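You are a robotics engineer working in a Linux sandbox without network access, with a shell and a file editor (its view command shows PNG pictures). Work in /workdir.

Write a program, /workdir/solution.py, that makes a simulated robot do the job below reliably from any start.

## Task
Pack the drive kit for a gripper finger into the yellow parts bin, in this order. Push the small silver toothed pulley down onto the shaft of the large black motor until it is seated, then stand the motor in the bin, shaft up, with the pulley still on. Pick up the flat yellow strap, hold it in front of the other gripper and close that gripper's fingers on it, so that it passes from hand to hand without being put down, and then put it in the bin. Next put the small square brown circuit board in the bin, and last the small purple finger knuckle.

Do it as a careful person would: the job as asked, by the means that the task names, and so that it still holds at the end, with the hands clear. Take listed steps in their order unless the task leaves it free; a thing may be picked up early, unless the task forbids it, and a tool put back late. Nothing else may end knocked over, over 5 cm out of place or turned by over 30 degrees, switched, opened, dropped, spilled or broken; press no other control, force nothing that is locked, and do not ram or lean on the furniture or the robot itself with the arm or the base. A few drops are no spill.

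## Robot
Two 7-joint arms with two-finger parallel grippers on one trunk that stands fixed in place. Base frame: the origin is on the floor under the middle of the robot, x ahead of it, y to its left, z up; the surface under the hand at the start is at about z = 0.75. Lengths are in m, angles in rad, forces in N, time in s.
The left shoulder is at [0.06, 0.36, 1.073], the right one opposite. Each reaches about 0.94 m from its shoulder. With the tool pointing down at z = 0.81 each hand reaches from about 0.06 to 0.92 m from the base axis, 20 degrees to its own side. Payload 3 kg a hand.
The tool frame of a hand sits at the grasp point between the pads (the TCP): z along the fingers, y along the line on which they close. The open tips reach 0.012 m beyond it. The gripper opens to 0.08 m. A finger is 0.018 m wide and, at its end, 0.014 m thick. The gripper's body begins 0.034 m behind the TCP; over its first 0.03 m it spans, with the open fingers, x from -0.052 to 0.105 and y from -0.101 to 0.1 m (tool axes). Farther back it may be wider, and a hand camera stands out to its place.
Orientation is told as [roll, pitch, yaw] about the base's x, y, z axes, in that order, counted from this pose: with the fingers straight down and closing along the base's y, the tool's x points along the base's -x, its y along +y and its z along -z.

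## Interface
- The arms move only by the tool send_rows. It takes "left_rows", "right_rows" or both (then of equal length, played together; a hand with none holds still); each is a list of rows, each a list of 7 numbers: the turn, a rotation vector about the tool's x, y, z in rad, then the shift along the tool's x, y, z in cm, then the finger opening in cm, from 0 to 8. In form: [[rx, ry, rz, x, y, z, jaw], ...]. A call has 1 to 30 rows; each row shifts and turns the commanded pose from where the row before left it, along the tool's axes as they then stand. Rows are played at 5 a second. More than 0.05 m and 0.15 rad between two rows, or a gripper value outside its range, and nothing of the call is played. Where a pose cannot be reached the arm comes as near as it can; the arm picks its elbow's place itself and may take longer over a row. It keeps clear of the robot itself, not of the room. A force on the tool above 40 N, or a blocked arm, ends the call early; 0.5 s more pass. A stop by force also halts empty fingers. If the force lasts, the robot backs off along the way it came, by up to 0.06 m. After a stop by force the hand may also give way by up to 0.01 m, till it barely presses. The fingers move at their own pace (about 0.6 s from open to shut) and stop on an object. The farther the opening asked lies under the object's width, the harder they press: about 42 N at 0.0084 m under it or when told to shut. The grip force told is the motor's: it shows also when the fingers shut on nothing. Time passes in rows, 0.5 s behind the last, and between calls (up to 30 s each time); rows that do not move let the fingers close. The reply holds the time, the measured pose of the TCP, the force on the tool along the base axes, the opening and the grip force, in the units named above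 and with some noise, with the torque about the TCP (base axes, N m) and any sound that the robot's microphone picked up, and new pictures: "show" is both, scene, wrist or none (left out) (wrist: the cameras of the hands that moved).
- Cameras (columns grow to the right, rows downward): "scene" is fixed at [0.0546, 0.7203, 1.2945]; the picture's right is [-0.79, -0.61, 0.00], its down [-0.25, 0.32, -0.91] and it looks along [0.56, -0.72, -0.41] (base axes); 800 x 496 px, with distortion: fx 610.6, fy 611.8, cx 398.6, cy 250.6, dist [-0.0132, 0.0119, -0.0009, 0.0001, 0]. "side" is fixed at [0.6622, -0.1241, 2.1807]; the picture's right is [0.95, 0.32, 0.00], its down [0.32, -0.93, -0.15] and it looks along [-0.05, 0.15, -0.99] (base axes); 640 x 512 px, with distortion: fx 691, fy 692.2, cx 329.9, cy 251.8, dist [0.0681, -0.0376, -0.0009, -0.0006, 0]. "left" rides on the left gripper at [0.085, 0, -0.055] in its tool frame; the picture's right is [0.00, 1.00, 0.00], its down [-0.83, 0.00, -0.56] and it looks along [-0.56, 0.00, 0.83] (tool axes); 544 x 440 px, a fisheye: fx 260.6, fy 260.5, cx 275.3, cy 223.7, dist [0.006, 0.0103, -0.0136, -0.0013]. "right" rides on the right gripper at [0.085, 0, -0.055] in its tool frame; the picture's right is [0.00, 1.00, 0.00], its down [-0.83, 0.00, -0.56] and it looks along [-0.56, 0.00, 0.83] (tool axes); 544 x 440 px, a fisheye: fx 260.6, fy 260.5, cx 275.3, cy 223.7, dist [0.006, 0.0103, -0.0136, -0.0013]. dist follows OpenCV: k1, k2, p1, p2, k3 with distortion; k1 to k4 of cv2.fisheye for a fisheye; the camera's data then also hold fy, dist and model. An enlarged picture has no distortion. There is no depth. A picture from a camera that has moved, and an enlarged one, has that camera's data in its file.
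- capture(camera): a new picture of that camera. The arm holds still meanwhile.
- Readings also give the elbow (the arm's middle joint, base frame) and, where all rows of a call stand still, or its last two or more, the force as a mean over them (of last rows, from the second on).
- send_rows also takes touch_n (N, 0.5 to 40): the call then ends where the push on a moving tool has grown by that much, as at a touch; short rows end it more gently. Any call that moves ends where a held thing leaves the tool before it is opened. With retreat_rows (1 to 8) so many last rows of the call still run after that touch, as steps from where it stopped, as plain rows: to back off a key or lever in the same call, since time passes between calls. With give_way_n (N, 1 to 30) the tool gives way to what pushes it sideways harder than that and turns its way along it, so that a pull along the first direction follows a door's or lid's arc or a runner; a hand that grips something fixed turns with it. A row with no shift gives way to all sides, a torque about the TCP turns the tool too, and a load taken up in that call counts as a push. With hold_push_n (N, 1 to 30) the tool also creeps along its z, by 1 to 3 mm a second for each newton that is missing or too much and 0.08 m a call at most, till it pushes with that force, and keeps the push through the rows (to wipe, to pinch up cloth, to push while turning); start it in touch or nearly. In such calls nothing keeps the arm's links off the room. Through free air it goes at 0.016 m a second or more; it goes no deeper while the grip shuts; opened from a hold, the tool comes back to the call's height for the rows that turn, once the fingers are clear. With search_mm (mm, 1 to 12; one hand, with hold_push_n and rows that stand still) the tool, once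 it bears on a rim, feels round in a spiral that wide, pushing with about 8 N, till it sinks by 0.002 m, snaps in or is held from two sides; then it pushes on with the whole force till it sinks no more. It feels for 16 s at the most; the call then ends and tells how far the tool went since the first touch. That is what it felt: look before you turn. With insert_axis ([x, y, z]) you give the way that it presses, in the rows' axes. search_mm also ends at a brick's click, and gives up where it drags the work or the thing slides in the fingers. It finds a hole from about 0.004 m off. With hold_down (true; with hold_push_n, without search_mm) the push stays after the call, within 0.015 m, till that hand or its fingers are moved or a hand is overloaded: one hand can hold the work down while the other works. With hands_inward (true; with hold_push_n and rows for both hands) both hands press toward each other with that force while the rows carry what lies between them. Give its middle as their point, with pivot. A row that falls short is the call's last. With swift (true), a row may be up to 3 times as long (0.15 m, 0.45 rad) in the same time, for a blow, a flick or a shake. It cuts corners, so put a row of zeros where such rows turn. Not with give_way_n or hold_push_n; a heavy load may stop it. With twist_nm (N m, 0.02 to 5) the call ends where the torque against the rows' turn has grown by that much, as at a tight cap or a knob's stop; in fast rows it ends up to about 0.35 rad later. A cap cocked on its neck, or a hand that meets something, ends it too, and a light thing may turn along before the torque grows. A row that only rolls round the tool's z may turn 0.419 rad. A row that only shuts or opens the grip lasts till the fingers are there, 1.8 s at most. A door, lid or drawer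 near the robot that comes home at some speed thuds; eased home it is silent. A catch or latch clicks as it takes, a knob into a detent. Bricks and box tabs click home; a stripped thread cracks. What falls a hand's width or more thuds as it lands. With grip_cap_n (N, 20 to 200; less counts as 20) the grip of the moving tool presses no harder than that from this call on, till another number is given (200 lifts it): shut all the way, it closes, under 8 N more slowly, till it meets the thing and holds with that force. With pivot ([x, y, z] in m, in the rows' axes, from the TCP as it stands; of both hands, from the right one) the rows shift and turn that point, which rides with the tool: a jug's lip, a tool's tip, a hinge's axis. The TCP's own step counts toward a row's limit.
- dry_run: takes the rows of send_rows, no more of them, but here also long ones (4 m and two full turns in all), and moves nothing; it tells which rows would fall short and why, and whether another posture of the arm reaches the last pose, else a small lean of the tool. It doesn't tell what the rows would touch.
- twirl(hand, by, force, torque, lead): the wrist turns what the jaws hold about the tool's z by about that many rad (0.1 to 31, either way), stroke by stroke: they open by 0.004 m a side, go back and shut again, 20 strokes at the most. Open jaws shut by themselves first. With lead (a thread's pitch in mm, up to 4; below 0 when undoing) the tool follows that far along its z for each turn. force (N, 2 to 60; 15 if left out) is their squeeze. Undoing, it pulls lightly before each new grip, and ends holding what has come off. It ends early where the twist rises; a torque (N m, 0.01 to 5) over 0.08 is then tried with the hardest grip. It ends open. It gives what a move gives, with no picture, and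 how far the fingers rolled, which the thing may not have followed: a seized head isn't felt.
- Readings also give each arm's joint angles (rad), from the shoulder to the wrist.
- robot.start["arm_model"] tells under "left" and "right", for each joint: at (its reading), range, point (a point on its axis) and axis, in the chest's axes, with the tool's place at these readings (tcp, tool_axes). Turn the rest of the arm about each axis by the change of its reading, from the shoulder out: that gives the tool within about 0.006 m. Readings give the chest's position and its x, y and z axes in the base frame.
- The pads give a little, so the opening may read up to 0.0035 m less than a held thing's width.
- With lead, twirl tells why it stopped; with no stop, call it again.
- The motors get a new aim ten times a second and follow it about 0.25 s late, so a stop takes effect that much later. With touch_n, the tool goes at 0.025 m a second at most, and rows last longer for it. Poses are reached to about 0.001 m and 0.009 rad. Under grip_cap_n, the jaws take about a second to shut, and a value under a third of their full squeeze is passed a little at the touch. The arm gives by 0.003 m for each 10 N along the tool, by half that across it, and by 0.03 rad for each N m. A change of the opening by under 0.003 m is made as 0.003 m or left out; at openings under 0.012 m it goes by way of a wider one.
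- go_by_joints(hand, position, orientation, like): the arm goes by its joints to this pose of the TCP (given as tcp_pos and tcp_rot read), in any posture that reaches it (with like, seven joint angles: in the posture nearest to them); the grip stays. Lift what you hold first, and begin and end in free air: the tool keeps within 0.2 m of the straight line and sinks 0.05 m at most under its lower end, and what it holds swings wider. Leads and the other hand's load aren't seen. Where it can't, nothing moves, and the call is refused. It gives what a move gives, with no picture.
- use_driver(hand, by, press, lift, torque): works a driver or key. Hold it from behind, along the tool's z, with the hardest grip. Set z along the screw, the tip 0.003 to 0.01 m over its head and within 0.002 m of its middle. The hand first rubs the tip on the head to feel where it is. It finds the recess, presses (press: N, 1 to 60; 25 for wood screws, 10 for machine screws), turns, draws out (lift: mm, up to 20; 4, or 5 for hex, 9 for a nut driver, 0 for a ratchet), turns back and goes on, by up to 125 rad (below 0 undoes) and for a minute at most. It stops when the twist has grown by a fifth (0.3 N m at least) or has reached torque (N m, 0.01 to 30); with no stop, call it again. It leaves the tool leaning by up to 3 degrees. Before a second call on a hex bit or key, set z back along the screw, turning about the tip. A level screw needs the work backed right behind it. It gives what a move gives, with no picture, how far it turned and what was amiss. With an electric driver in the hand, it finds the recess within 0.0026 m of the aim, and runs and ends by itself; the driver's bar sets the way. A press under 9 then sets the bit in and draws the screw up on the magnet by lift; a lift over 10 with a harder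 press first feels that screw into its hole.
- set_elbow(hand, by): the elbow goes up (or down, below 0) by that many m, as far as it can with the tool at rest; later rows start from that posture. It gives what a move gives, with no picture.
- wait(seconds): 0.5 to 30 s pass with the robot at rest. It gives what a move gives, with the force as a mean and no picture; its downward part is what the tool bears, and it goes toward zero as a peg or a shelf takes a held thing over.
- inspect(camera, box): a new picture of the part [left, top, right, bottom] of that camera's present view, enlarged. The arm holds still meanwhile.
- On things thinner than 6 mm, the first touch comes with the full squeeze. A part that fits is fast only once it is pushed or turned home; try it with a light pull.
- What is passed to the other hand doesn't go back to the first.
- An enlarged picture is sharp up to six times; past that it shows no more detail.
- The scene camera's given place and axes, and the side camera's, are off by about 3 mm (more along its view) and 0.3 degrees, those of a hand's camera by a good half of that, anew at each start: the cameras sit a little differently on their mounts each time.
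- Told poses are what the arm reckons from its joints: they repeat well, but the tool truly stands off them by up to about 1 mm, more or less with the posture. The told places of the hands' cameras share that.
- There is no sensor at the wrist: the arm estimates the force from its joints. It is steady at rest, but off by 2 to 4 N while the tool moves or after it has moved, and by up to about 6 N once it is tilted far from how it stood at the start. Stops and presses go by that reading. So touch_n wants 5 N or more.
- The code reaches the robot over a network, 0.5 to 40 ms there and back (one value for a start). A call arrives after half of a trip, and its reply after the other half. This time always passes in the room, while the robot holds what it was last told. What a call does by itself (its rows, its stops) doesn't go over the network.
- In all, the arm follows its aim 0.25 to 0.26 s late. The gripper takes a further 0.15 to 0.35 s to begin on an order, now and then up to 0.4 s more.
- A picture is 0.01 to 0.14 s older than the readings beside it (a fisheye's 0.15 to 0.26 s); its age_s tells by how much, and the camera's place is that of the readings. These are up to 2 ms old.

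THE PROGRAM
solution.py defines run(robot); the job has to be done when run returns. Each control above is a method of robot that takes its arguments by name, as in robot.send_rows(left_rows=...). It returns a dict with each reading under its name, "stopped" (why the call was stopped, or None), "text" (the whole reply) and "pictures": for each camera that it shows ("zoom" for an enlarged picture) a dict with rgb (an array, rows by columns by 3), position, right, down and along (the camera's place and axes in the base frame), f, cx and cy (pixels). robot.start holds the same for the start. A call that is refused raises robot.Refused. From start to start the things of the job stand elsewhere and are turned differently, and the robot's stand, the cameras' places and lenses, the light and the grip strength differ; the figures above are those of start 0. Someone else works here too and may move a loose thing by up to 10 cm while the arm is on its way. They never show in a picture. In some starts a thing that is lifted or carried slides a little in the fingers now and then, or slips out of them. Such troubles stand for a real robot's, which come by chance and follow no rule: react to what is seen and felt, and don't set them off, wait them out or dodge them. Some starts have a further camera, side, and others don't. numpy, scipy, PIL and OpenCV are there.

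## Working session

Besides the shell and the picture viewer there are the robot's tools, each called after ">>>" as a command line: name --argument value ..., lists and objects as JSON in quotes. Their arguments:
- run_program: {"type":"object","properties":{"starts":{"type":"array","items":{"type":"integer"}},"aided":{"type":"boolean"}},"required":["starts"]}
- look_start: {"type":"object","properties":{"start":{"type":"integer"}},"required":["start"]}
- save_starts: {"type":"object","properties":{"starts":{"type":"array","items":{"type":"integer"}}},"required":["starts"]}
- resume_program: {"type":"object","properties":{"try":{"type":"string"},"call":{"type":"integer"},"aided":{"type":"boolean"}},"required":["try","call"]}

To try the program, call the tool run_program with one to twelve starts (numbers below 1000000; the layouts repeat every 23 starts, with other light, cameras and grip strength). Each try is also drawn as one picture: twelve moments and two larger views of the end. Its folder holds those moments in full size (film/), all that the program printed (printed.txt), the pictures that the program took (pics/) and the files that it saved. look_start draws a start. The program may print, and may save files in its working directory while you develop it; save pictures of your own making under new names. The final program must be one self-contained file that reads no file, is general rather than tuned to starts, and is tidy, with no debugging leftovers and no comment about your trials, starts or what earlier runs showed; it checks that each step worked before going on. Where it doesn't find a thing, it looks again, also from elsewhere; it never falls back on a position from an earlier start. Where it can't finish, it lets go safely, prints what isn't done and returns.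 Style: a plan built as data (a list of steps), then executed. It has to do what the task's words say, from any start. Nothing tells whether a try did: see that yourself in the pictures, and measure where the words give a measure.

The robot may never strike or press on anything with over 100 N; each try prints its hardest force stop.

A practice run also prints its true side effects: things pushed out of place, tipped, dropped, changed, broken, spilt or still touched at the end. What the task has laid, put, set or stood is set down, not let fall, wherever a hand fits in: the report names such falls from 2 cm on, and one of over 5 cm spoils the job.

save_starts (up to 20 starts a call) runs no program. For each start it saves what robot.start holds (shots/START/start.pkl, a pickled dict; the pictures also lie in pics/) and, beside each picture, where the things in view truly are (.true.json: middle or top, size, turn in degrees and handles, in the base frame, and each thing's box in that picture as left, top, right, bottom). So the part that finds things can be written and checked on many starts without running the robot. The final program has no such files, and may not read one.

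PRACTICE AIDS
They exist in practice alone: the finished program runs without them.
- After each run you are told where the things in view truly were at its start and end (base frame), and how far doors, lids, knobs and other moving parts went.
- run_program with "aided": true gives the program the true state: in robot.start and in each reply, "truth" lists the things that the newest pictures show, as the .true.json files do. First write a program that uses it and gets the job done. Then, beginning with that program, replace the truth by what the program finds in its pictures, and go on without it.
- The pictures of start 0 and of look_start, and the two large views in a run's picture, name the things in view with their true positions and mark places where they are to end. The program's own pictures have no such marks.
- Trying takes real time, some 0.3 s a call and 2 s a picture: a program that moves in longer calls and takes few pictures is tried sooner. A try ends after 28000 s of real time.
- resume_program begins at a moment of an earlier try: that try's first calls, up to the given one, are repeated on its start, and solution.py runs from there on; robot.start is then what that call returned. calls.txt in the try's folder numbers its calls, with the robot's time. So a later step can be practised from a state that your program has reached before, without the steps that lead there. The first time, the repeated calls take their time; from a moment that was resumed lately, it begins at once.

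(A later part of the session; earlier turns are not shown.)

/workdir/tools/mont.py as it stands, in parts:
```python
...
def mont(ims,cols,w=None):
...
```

View /workdir/v/a.png

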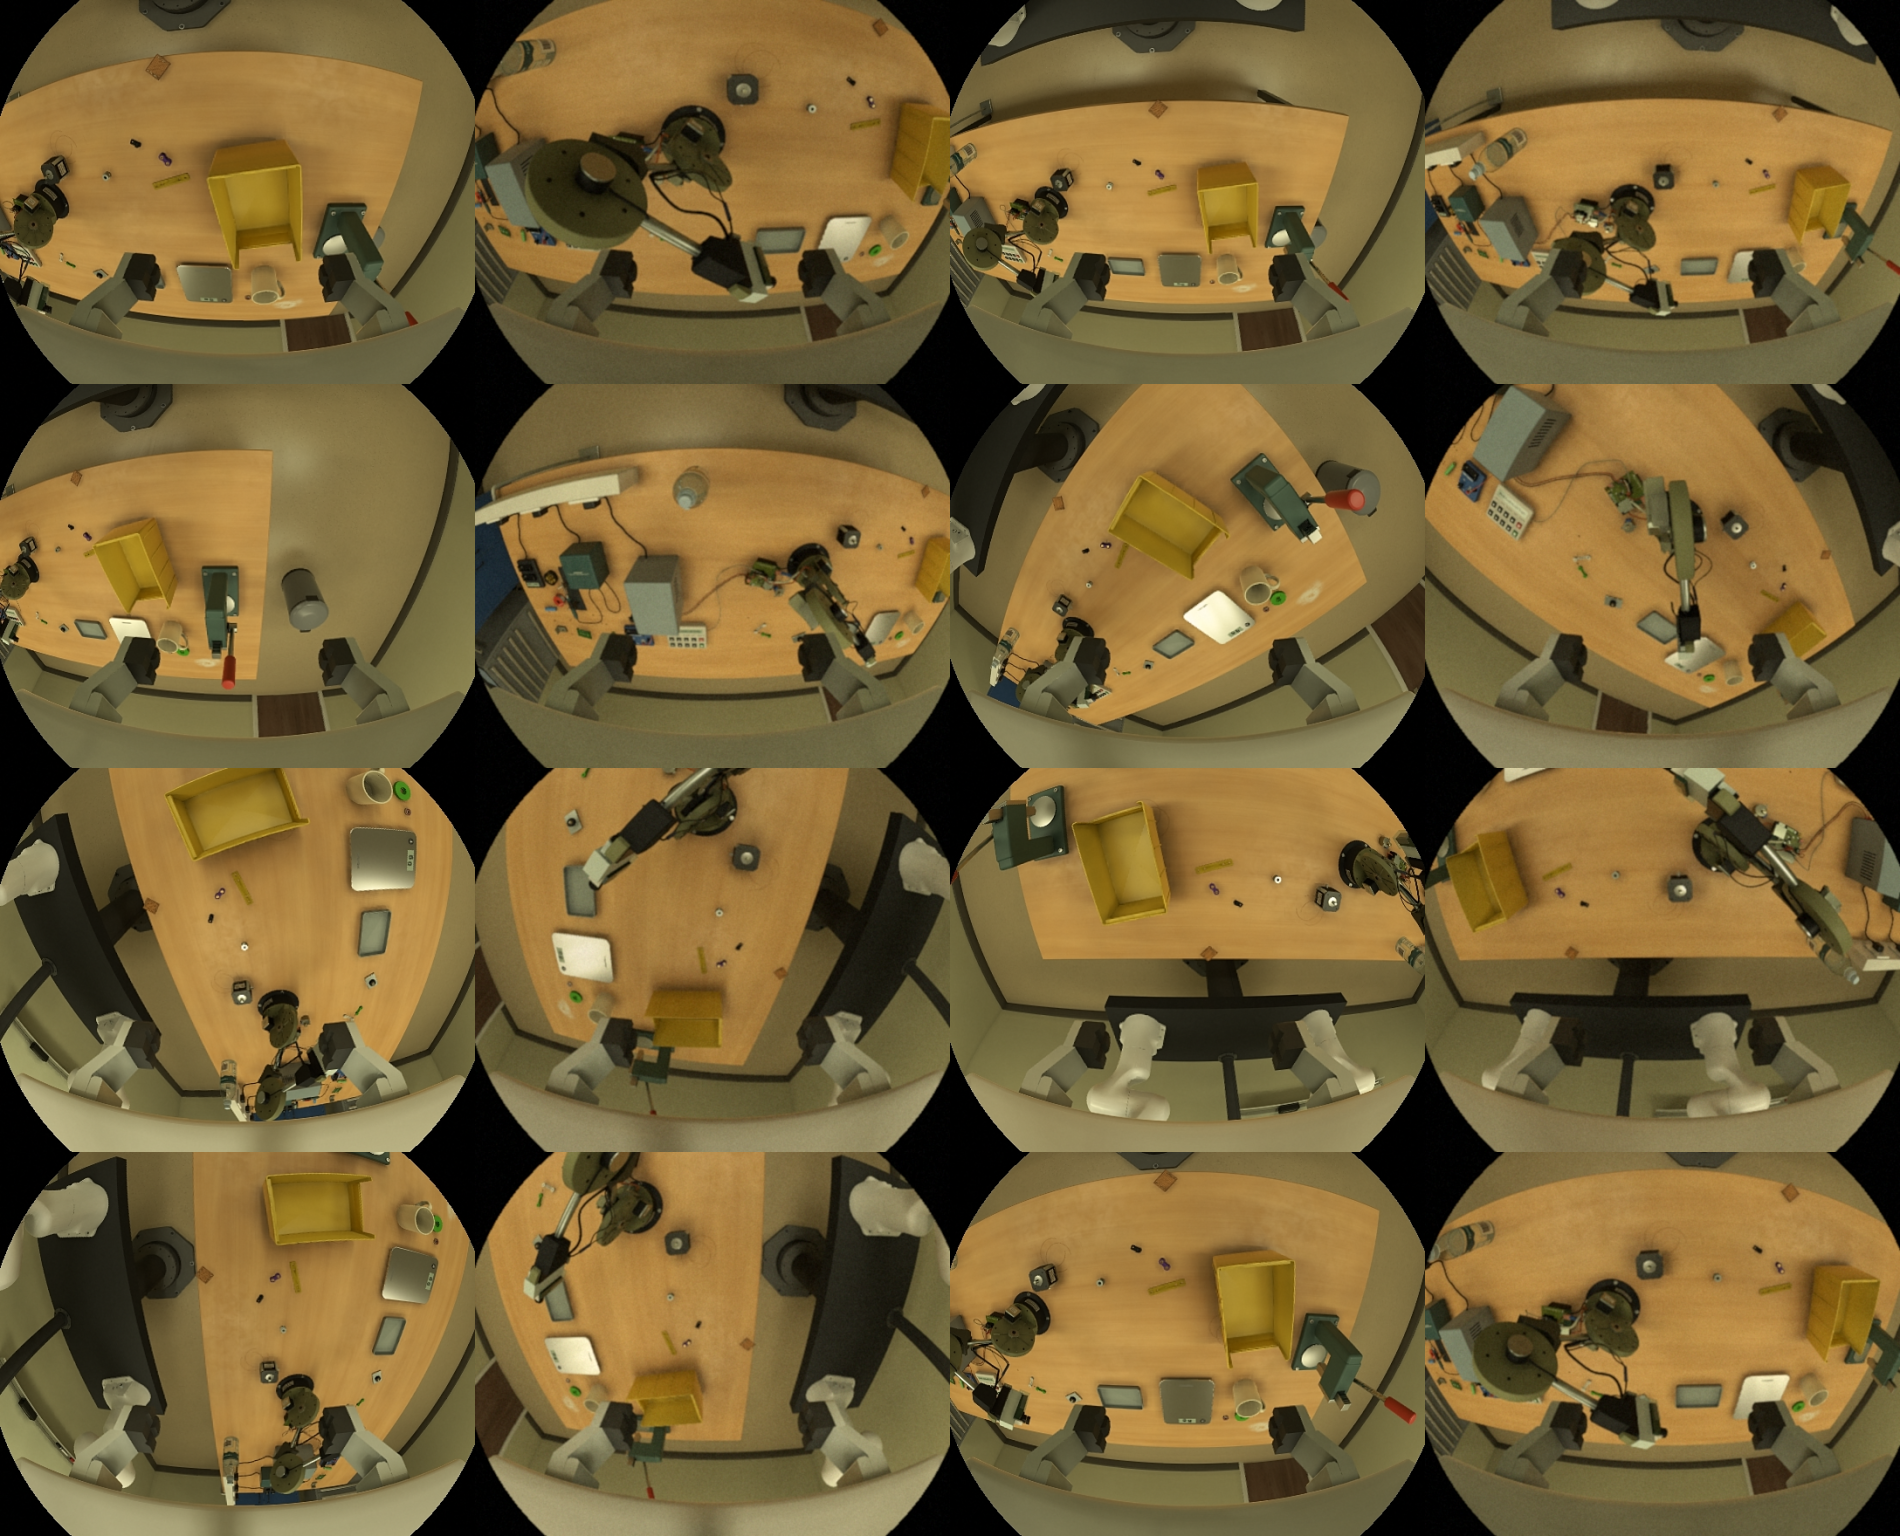

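```bash
cd /workdir; cut -c1-260 runs/006_start4/printed.txt | tail -32; ls runs/006_start4 runs/006_start4/pics | head -30; python - <<'E'
import pickle,numpy as np
s=pickle.load(open('shots/0/start.pkl','rb'))
print(s.keys())
print(s['arm_model']['right'])
E
```

```text
 wait right p [ 0.6294 -0.1007  0.7637] err [-0.6 -0.7 -0.3] [ 0.    -0.001 -0.004] F [0.6, 0.9, 1.3] w 0.0167 41.6
right t 26.6 err [-0.5  0.1 -0.5] [ 0.    -0.001 -0.004] F [1.5, 1.2, 1.1] w 0.0167 q [0.291, 0.545, 0.143, 1.925, -0.117, 0.679, 0.108]
 wait right p [ 0.6293 -0.1002  0.8469] err [-0.7 -0.2 -1.1] [ 0.    -0.001 -0.004] F [1.6, 1.2, 1.1] w 0.0167 41.9
   T {'name': 'toothed pulley', 'centre': [0.63, -0.1, 0.841], 'yaw': 91.0, 'tilt': 0, 'foot_top_z': [0.833, 0.849]}
right t 28.8 err [-0.2 -0.2 -1.1] [ 0.    -0.001 -0.004] F [1.2, 1.2, -0.4] w 0.0167 q [0.267, 0.36, 0.155, 2.241, -0.105, 0.546, 0.106]
 wait right p [ 0.5555 -0.1332  0.8482] err [-0.5 -0.2 -0.8] [ 0.    -0.001 -0.004] F [1.5, 0.6, 0.1] w 0.0167 42.1
   T {'name': 'toothed pulley', 'centre': [0.556, -0.133, 0.842], 'yaw': 91.0, 'tilt': 0, 'foot_top_z': [0.834, 0.85]}
right t 30.5 err [-0.4 -0.1 -0.3] [ 0.    -0.001 -0.004] F [0.0, 0.3, 0.6] w 0.0167 q [0.272, 0.387, 0.148, 2.239, -0.113, 0.52, 0.112]
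 wait right p [ 0.5555 -0.1332  0.8357] err [-0.5 -0.2 -0.3] [ 0.    -0.001 -0.004] F [-0.1, 0.2, 0.6] w 0.0167 42.4
   T {'name': 'toothed pulley', 'centre': [0.556, -0.133, 0.83], 'yaw': 91.0, 'tilt': 0, 'foot_top_z': [0.822, 0.838]}
time_s: 34.0 |  [0.5555, -0.1334, 0.8168] [-0.2, -0.5, 5.8] None ['stopped', 'text', 'time_s', 'chest position', 'chest axes', 'truth', 'pictures']
   T {'name': 'large stepper motor shaft', 'centre': [0.556, -0.133, 0.809], 'now': -0.0}
   T {'name': 'large stepper motor', 'centre': [0.553, -0.136, 0.775], 'yaw': -130.0, 'tilt': 0, 'foot_top_z': [0.75, 0.801]}
   T {'name': 'yellow motor strap', 'centre': [0.596, -0.025, 0.752], 'yaw': 8.0, 'tilt': 0, 'foot_top_z': [0.75, 0.754]}
   T {'name': 'toothed pulley', 'centre': [0.557, -0.133, 0.811], 'yaw': 91.0, 'tilt': 0, 'foot_top_z': [0.803, 0.819]}
time_s: 36.6 |  [0.5557, -0.1331, 0.8166] [-3.6, -2.1, 14.9] None ['stopped', 'text', 'time_s', 'chest position', 'chest axes', 'truth', 'pictures']
   T {'name': 'large stepper motor shaft', 'centre': [0.556, -0.133, 0.809], 'now': -0.0}
   T {'name': 'large stepper motor', 'centre': [0.553, -0.136, 0.775], 'yaw': -130.0, 'tilt': 0, 'foot_top_z': [0.75, 0.801]}
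   T {'name': 'yellow motor strap', 'centre': [0.596, -0.025, 0.752], 'yaw': 8.0, 'tilt': 0, 'foot_top_z': [0.75, 0.754]}
   T {'name': 'toothed pulley', 'centre': [0.557, -0.133, 0.811], 'yaw': 92.0, 'tilt': 0, 'foot_top_z': [0.803, 0.819]}
time_s: 39.1 |  [0.5566, -0.1327, 0.8127] [-7.1, -2.5, 30.0] None ['stopped', 'text', 'time_s', 'chest position', 'chest axes', 'heard', 'truth', 'pictures']
   T {'name': 'large stepper motor shaft', 'centre': [0.556, -0.133, 0.809], 'now': 0.8}
   T {'name': 'large stepper motor', 'centre': [0.554, -0.136, 0.775], 'yaw': -130.0, 'tilt': 0, 'foot_top_z': [0.75, 0.801]}
   T {'name': 'yellow motor strap', 'centre': [0.596, -0.025, 0.752], 'yaw': 8.0, 'tilt': 0, 'foot_top_z': [0.75, 0.754]}
   T {'name': 'toothed pulley', 'centre': [0.556, -0.133, 0.81], 'yaw': 94.0, 'tilt': 0, 'foot_top_z': [0.802, 0.818]}
 grip right 41.1 0.0346 0.1 None
right t 42.0 err [ -1.   -0.3 -12.9] [-0.006  0.008  0.001] F [1.3, 1.3, -0.3] w 0.0346 q [0.269, 0.367, 0.155, 2.234, -0.106, 0.559, 0.103]
 wait right p [ 0.5549 -0.1334  0.8459] err [ -1.1  -0.4 -13.1] [-0.006  0.008  0.001] F [1.1, 1.3, -0.3] w 0.0346 0.1
   T {'name': 'large stepper motor shaft', 'centre': [0.556, -0.133, 0.809], 'now': 0.8}
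   T {'name': 'large stepper motor', 'centre': [0.553, -0.136, 0.775], 'yaw': -130.0, 'tilt': 0, 'foot_top_z': [0.75, 0.801]}
   T {'name': 'yellow motor strap', 'centre': [0.596, -0.025, 0.752], 'yaw': 8.0, 'tilt': 0, 'foot_top_z': [0.75, 0.754]}
   T {'name': 'toothed pulley', 'centre': [0.556, -0.133, 0.81], 'yaw': 94.0, 'tilt': 0, 'foot_top_z': [0.802, 0.818]}
runs/006_start4:
calls.txt
film
film.png
log.pkl
pics
printed.txt
solution.py

runs/006_start4/pics:
000_left.json
000_left.png
000_right.json
000_right.png
000_scene.json
000_scene.png
000_side.json
000_side.png
008_zoom.json
008_zoom.png
017_zoom.json
017_zoom.png
026_zoom.json
026_zoom.png
029_zoom.json
029_zoom.png
032_zoom.json
032_zoom.png
035_zoom.json
035_zoom.png
dict_keys(['stopped', 'text', 'time_s', 'left_tcp_pos', 'left_tcp_rot', 'left_force', 'left_ft_torque', 'left_grip_width', 'left_grasp_force', 'left_joint angles', 'left_elbow', 'right_tcp_pos', 'right_tcp_rot', 'right_force', 'right_ft_torque', 'right_grip_width', 'right_grasp_force', 'right_joint angles', 'right_elbow', 'chest position', 'chest axes', 'pictures', 'arm_model'])
{'at': [0.2159, -0.17383, 0.09198, 1.99683, 0.0171, 1.31807, 0.30281], 'range': [[-2.86234, 2.86234], [-1.72788, 1.72788], [-2.86234, 2.86234], [0.10472, 3.03687], [-2.86234, 2.86234], [-0.57596, 3.12414], [-3.64774, 2.07694]], 'point': [[0.06, -0.36, 0.0], [0.06, -0.36, 0.0], [0.0066, -0.3717, 0.3112], [0.084, -0.347, 0.3254], [0.4582, -0.2289, 0.3093], [0.4582, -0.2289, 0.3093], [0.5422, -0.2026, 0.2023]], 'axis': [[0.0, 0.0, 1.0], [-0.2142, 0.9768, 0.0], [-0.169, -0.0371, 0.9849], [-0.3016, 0.9533, -0.0159], [0.9243, 0.2882, -0.2501], [-0.2975, 0.9547, 0.0007], [-0.0002, 0.0007, -1.0]], 'slides': [False, False, False, False, False, False, False], 'tcp': [0.5422, -0.2025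, 0.1023], 'tool_axes': [[-1.0, 0.0008, 0.0002], [0.0008, 1.0, 0.0007], [-0.0002, 0.0007, -1.0]]}
```

```bash
cd /workdir; cut -c1-230 runs/007_start4/printed.txt | tail -50; ls runs/007_start4/pics
```

```text
   T er motor [[0.553, -0.137, 0.915], -130.0, 0, [0.889, 0.94]]
left t 63.2 err [-0.2  0.7 -0.2] [0.003 0.004 0.002] F [-0.3, -1.5, -7.9] w 0.0569 q [0.232, 0.284, 0.009, 2.058, -0.009, 0.803, 0.789]
   T er motor [[0.635, 0.217, 0.916], -59.0, 0, [0.89, 0.941]]
left t 66.0 err [-0.5  1.6 -0.5] [ 0.006  0.004 -0.002] F [0.5, -1.0, -6.7] w 0.0569 q [0.236, 0.536, 0.005, 2.068, -0.012, 0.541, 0.791]
STOP stopped in row 7 (left hand): the force on the tool changed by as much as was asked; the commanded pose now lies on the row's line, as far along as the tool got
left t 68.2 err [-0.2  1.9  2.3] [ 0.004  0.003 -0.002] F [0.8, -1.1, -6.7] w 0.0569 q [0.234, 0.553, 0.005, 2.063, -0.012, 0.531, 0.789]
 wait left p [0.6307 0.221  0.8004] err [0.1 0.  0.1] [0. 0. 0.] F [0.4, -1.1, -6.3] w 0.0569 41.8
   T er motor [[0.635, 0.218, 0.779], -59.0, 0, [0.754, 0.805]]
   T ares bin [31.0]
   T arts bin [[0.645, 0.244, 0.813], 31.0, 0, [0.75, 0.875]]
 grip left 70.1 0.0698 0.0 None
   T er motor [[0.635, 0.218, 0.779], -59.0, 0, [0.754, 0.805]]
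   T ares bin [31.0]
   T arts bin [[0.645, 0.244, 0.813], 31.0, 0, [0.75, 0.875]]
left t 72.5 err [-0.8 -0.1  0.6] [ 0.003 -0.002 -0.002] F [0.7, 0.4, -0.9] w 0.0698 q [0.237, 0.241, 0.007, 2.047, -0.007, 0.852, 0.787]
   T er motor [[0.635, 0.218, 0.779], -59.0, 0, [0.754, 0.805]]
   T ares bin [31.0]
   T arts bin [[0.645, 0.244, 0.813], 31.0, 0, [0.75, 0.875]]
left t 74.2 err [-0.9  0.  -1.4] [-0.002 -0.009 -0.   ] F [-0.1, 0.0, -1.4] w 0.0398 q [0.187, -0.342, -0.047, 2.365, -0.017, 1.11, 0.148]
right t 77.1 err [-0.6  0.5 -0.9] [-0.001  0.007  0.005] F [0.0, 0.6, 0.6] w 0.0346 q [0.382, 0.541, 0.176, 1.737, -0.113, 0.883, 0.463]
right t 79.2 err [-0.4  0.3 -1.1] [0.    0.005 0.005] F [0.5, 0.1, 1.6] w 0.0346 q [0.412, 0.805, 0.134, 1.707, -0.155, 0.644, 0.487]
right t 80.3 err [-0.9  0.5 -0.3] [-0.001  0.005  0.003] F [0.0, 1.1, 0.9] w 0.0346 q [0.415, 0.813, 0.133, 1.705, -0.157, 0.637, 0.489]
 grip right 81.4 0.0167 42.4 None
right t 82.9 err [-0.6  0.1 -1.5] [-0.001  0.007  0.005] F [0.4, -0.2, -1.5] w 0.0167 q [0.396, 0.62, 0.159, 1.747, -0.126, 0.791, 0.469]
   T or strap [[0.596, -0.025, 0.851], 8.0, 0, [0.849, 0.853]]
right t 86.1 err [-0.3 -0.2  0.1] [0.    0.    0.007] F [2.1, 1.5, -1.4] w 0.0167 q [-0.686, 0.525, 1.124, 2.171, 1.562, 0.981, -0.935]
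left t 89.2 err [ 0.4 -0.5 -0.4] [-0.005 -0.007 -0.002] F [4.1, 2.4, 2.1] w 0.0398 q [0.517, 0.044, -0.325, 2.48, 1.738, 1.477, -0.965]
left t 90.5 err [-0.2  0.1 -0.7] [-0.003 -0.005 -0.003] F [5.1, 1.9, 1.9] w 0.0398 q [0.581, 0.082, -0.244, 2.428, 1.857, 1.393, -0.965]
 grip left 91.6 0.0167 41.7 None
 wait right p [ 5.5990e-01 -6.0000e-04  1.0496e+00] err [-0.1 -0.6 -0.4] [-0.004 -0.     0.007] F [1.7, 1.2, -0.6] w 0.0167 41.7
 grip right 93.8 0.0398 0.0 None
right t 94.7 err [ 0.1 -0.5 -0.6] [-0.004 -0.     0.004] F [1.7, 1.8, 0.4] w 0.0398 q [-0.89, 0.445, 1.134, 2.251, 1.468, 1.133, -0.899]
   T or strap [[0.524, 0.01, 1.05], 0.0, 90, [1.04, 1.059]]
right t 97.8 err [ 1.6 -2.2 -0.5] [0.002 0.003 0.009] F [2.5, 1.6, 1.5] w 0.0398 q [-1.049, -1.068, 0.824, 2.564, 0.702, 1.497, -0.644]
[ 0.53306025 -0.82861471 -0.17101007] [-0.51503807  0.8571673   0.        ]
left t 101.3 err [-0.1 -0.5  0.3] [ 0.003 -0.002  0.003] F [0.3, 0.3, -0.7] w 0.0167 q [0.604, -0.023, -0.195, 2.15, -0.01, 1.011, -0.63]
left t 104.2 err [-0.6 -0.1  0.6] [-0.001 -0.001 -0.002] F [-1.2, -1.1, -0.3] w 0.0167 q [0.424, 0.51, -0.176, 1.709, -0.195, 0.946, -2.201]
STOP stopped in row 13 (left hand): the force on the tool passed its limit at 40 N (the readings are from after the stop); the commanded pose is now the measured one
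left t 110.8 err [ 0.9 -0.   4.5] [-0.002  0.001  0.001] F [-0.9, -1.0, -0.5] w 0.0167 q [0.415, 0.763, -0.176, 1.702, -0.19, 0.705, -2.15]
   T ares bin [31.0]
   T or strap [[0.683, 0.198, 0.782], -149.0, 166, [0.77, 0.793]]
   T arts bin [[0.645, 0.244, 0.813], 31.0, 0, [0.75, 0.875]]
 grip left 112.0 0.0257 0.1 None
   T or strap [[0.681, 0.201, 0.756], -141.0, 180, [0.754, 0.758]]
   T arts bin [[0.645, 0.244, 0.812], 31.0, 0, [0.75, 0.875]]
left t 114.1 err [-0.3  0.4  0.3] [-0.002 -0.    -0.001] F [-1.4, -1.7, -1.2] w 0.0257 q [0.407, 0.494, -0.155, 1.703, -0.208, 0.967, -2.196]
   T er motor [[0.635, 0.218, 0.779], -59.0, 0, [0.754, 0.805]]
   T ares bin [31.0]
   T or strap [[0.681, 0.201, 0.756], -141.0, 180, [0.754, 0.758]]
   T arts bin [[0.645, 0.244, 0.812], 31.0, 0, [0.75, 0.875]]
051_left.json
051_left.png
058_left.json
058_left.png
061_left.json
061_left.png
066_left.json
066_left.png
068_side.json
068_side.png
070_left.json
070_left.png
079_right.json
079_right.png
083_left.json
083_left.png
084_right.json
084_right.png
088_left.json
088_left.png
089_right.json
089_right.png
090_side.json
090_side.png
094_left.json
094_left.png
099_left.json
099_left.png
102_left.json
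102_left.png
103_scene.json
103_scene.png
105_left.json
105_left.png
107_left.json
107_left.png
```

```bash
cd /workdir; python - <<'E'
import sys; sys.path.insert(0,'tools')
from explib import *; from mont import mont
def chroma(rgb):
    l=np.log(cv2.GaussianBlur(rgb.astype(np.float32),(0,0),0.7)+4); return np.stack([l[...,0]-l[...,1],l[...,2]-l[...,1],l[...,1]],-1)
for run in ('008_start103','003_start4'):
  log=pickle.load(open(f'runs/{run}/log.pkl','rb'))
  for t,r in log[1::2][:9]+log[-1:]:
    k,p=list(r['pictures'].items())[0]
    F=chroma(p['rgb']); m=(F[...,0]>.17)&(F[...,2]>4.2)&(F[...,1]>-.85)&(F[...,1]<-.45)
    print(t,k,p['rgb'].shape,np.round(np.median(F[m],0),3),round(m.mean(),2),round(p['f']))
log=pickle.load(open(f'runs/003_start4/log.pkl','rb'))
ims=[]
for t,r in log:
    k,p=list(r['pictures'].items())[0]
    if k=='zoom': ims.append(cv2.resize(p['rgb'][:,:,::-1],(400,400)))
cv2.imwrite('v/a.png',mont(ims[:16],4))
E
```

```text
start right (440, 544, 3) [ 0.282 -0.662  4.798] 0.47 261
survey right (440, 544, 3) [ 0.28  -0.658  4.943] 0.33 261
survey right (440, 544, 3) [ 0.282 -0.656  4.884] 0.38 261
survey right (440, 544, 3) [ 0.282 -0.66   4.872] 0.42 261
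survey right (440, 544, 3) [ 0.282 -0.666  4.839] 0.36 261
survey right (440, 544, 3) [ 0.286 -0.67   4.851] 0.34 261
survey right (440, 544, 3) [ 0.279 -0.652  4.925] 0.3 261
survey right (440, 544, 3) [ 0.28  -0.656  4.919] 0.45 261
pulley zoom (544, 544, 3) [ 0.309 -0.677  4.602] 0.94 812
motorz zoom (544, 544, 3) [ 0.234 -0.638  5.059] 0.17 1376
pulleyz zoom (544, 544, 3) [ 0.248 -0.643  4.793] 0.83 1376
strapz zoom (544, 544, 3) [ 0.247 -0.639  4.745] 0.71 1371
boardz zoom (544, 544, 3) [ 0.247 -0.649  4.813] 0.88 1371
knz zoom (544, 544, 3) [ 0.256 -0.645  4.645] 0.78 1380
bin right (440, 544, 3) [ 0.232 -0.638  4.877] 0.53 261
 side (512, 640, 3) [ 0.233 -0.623  4.847] 0.4 624
 side (512, 640, 3) [ 0.233 -0.623  4.847] 0.4 624
```

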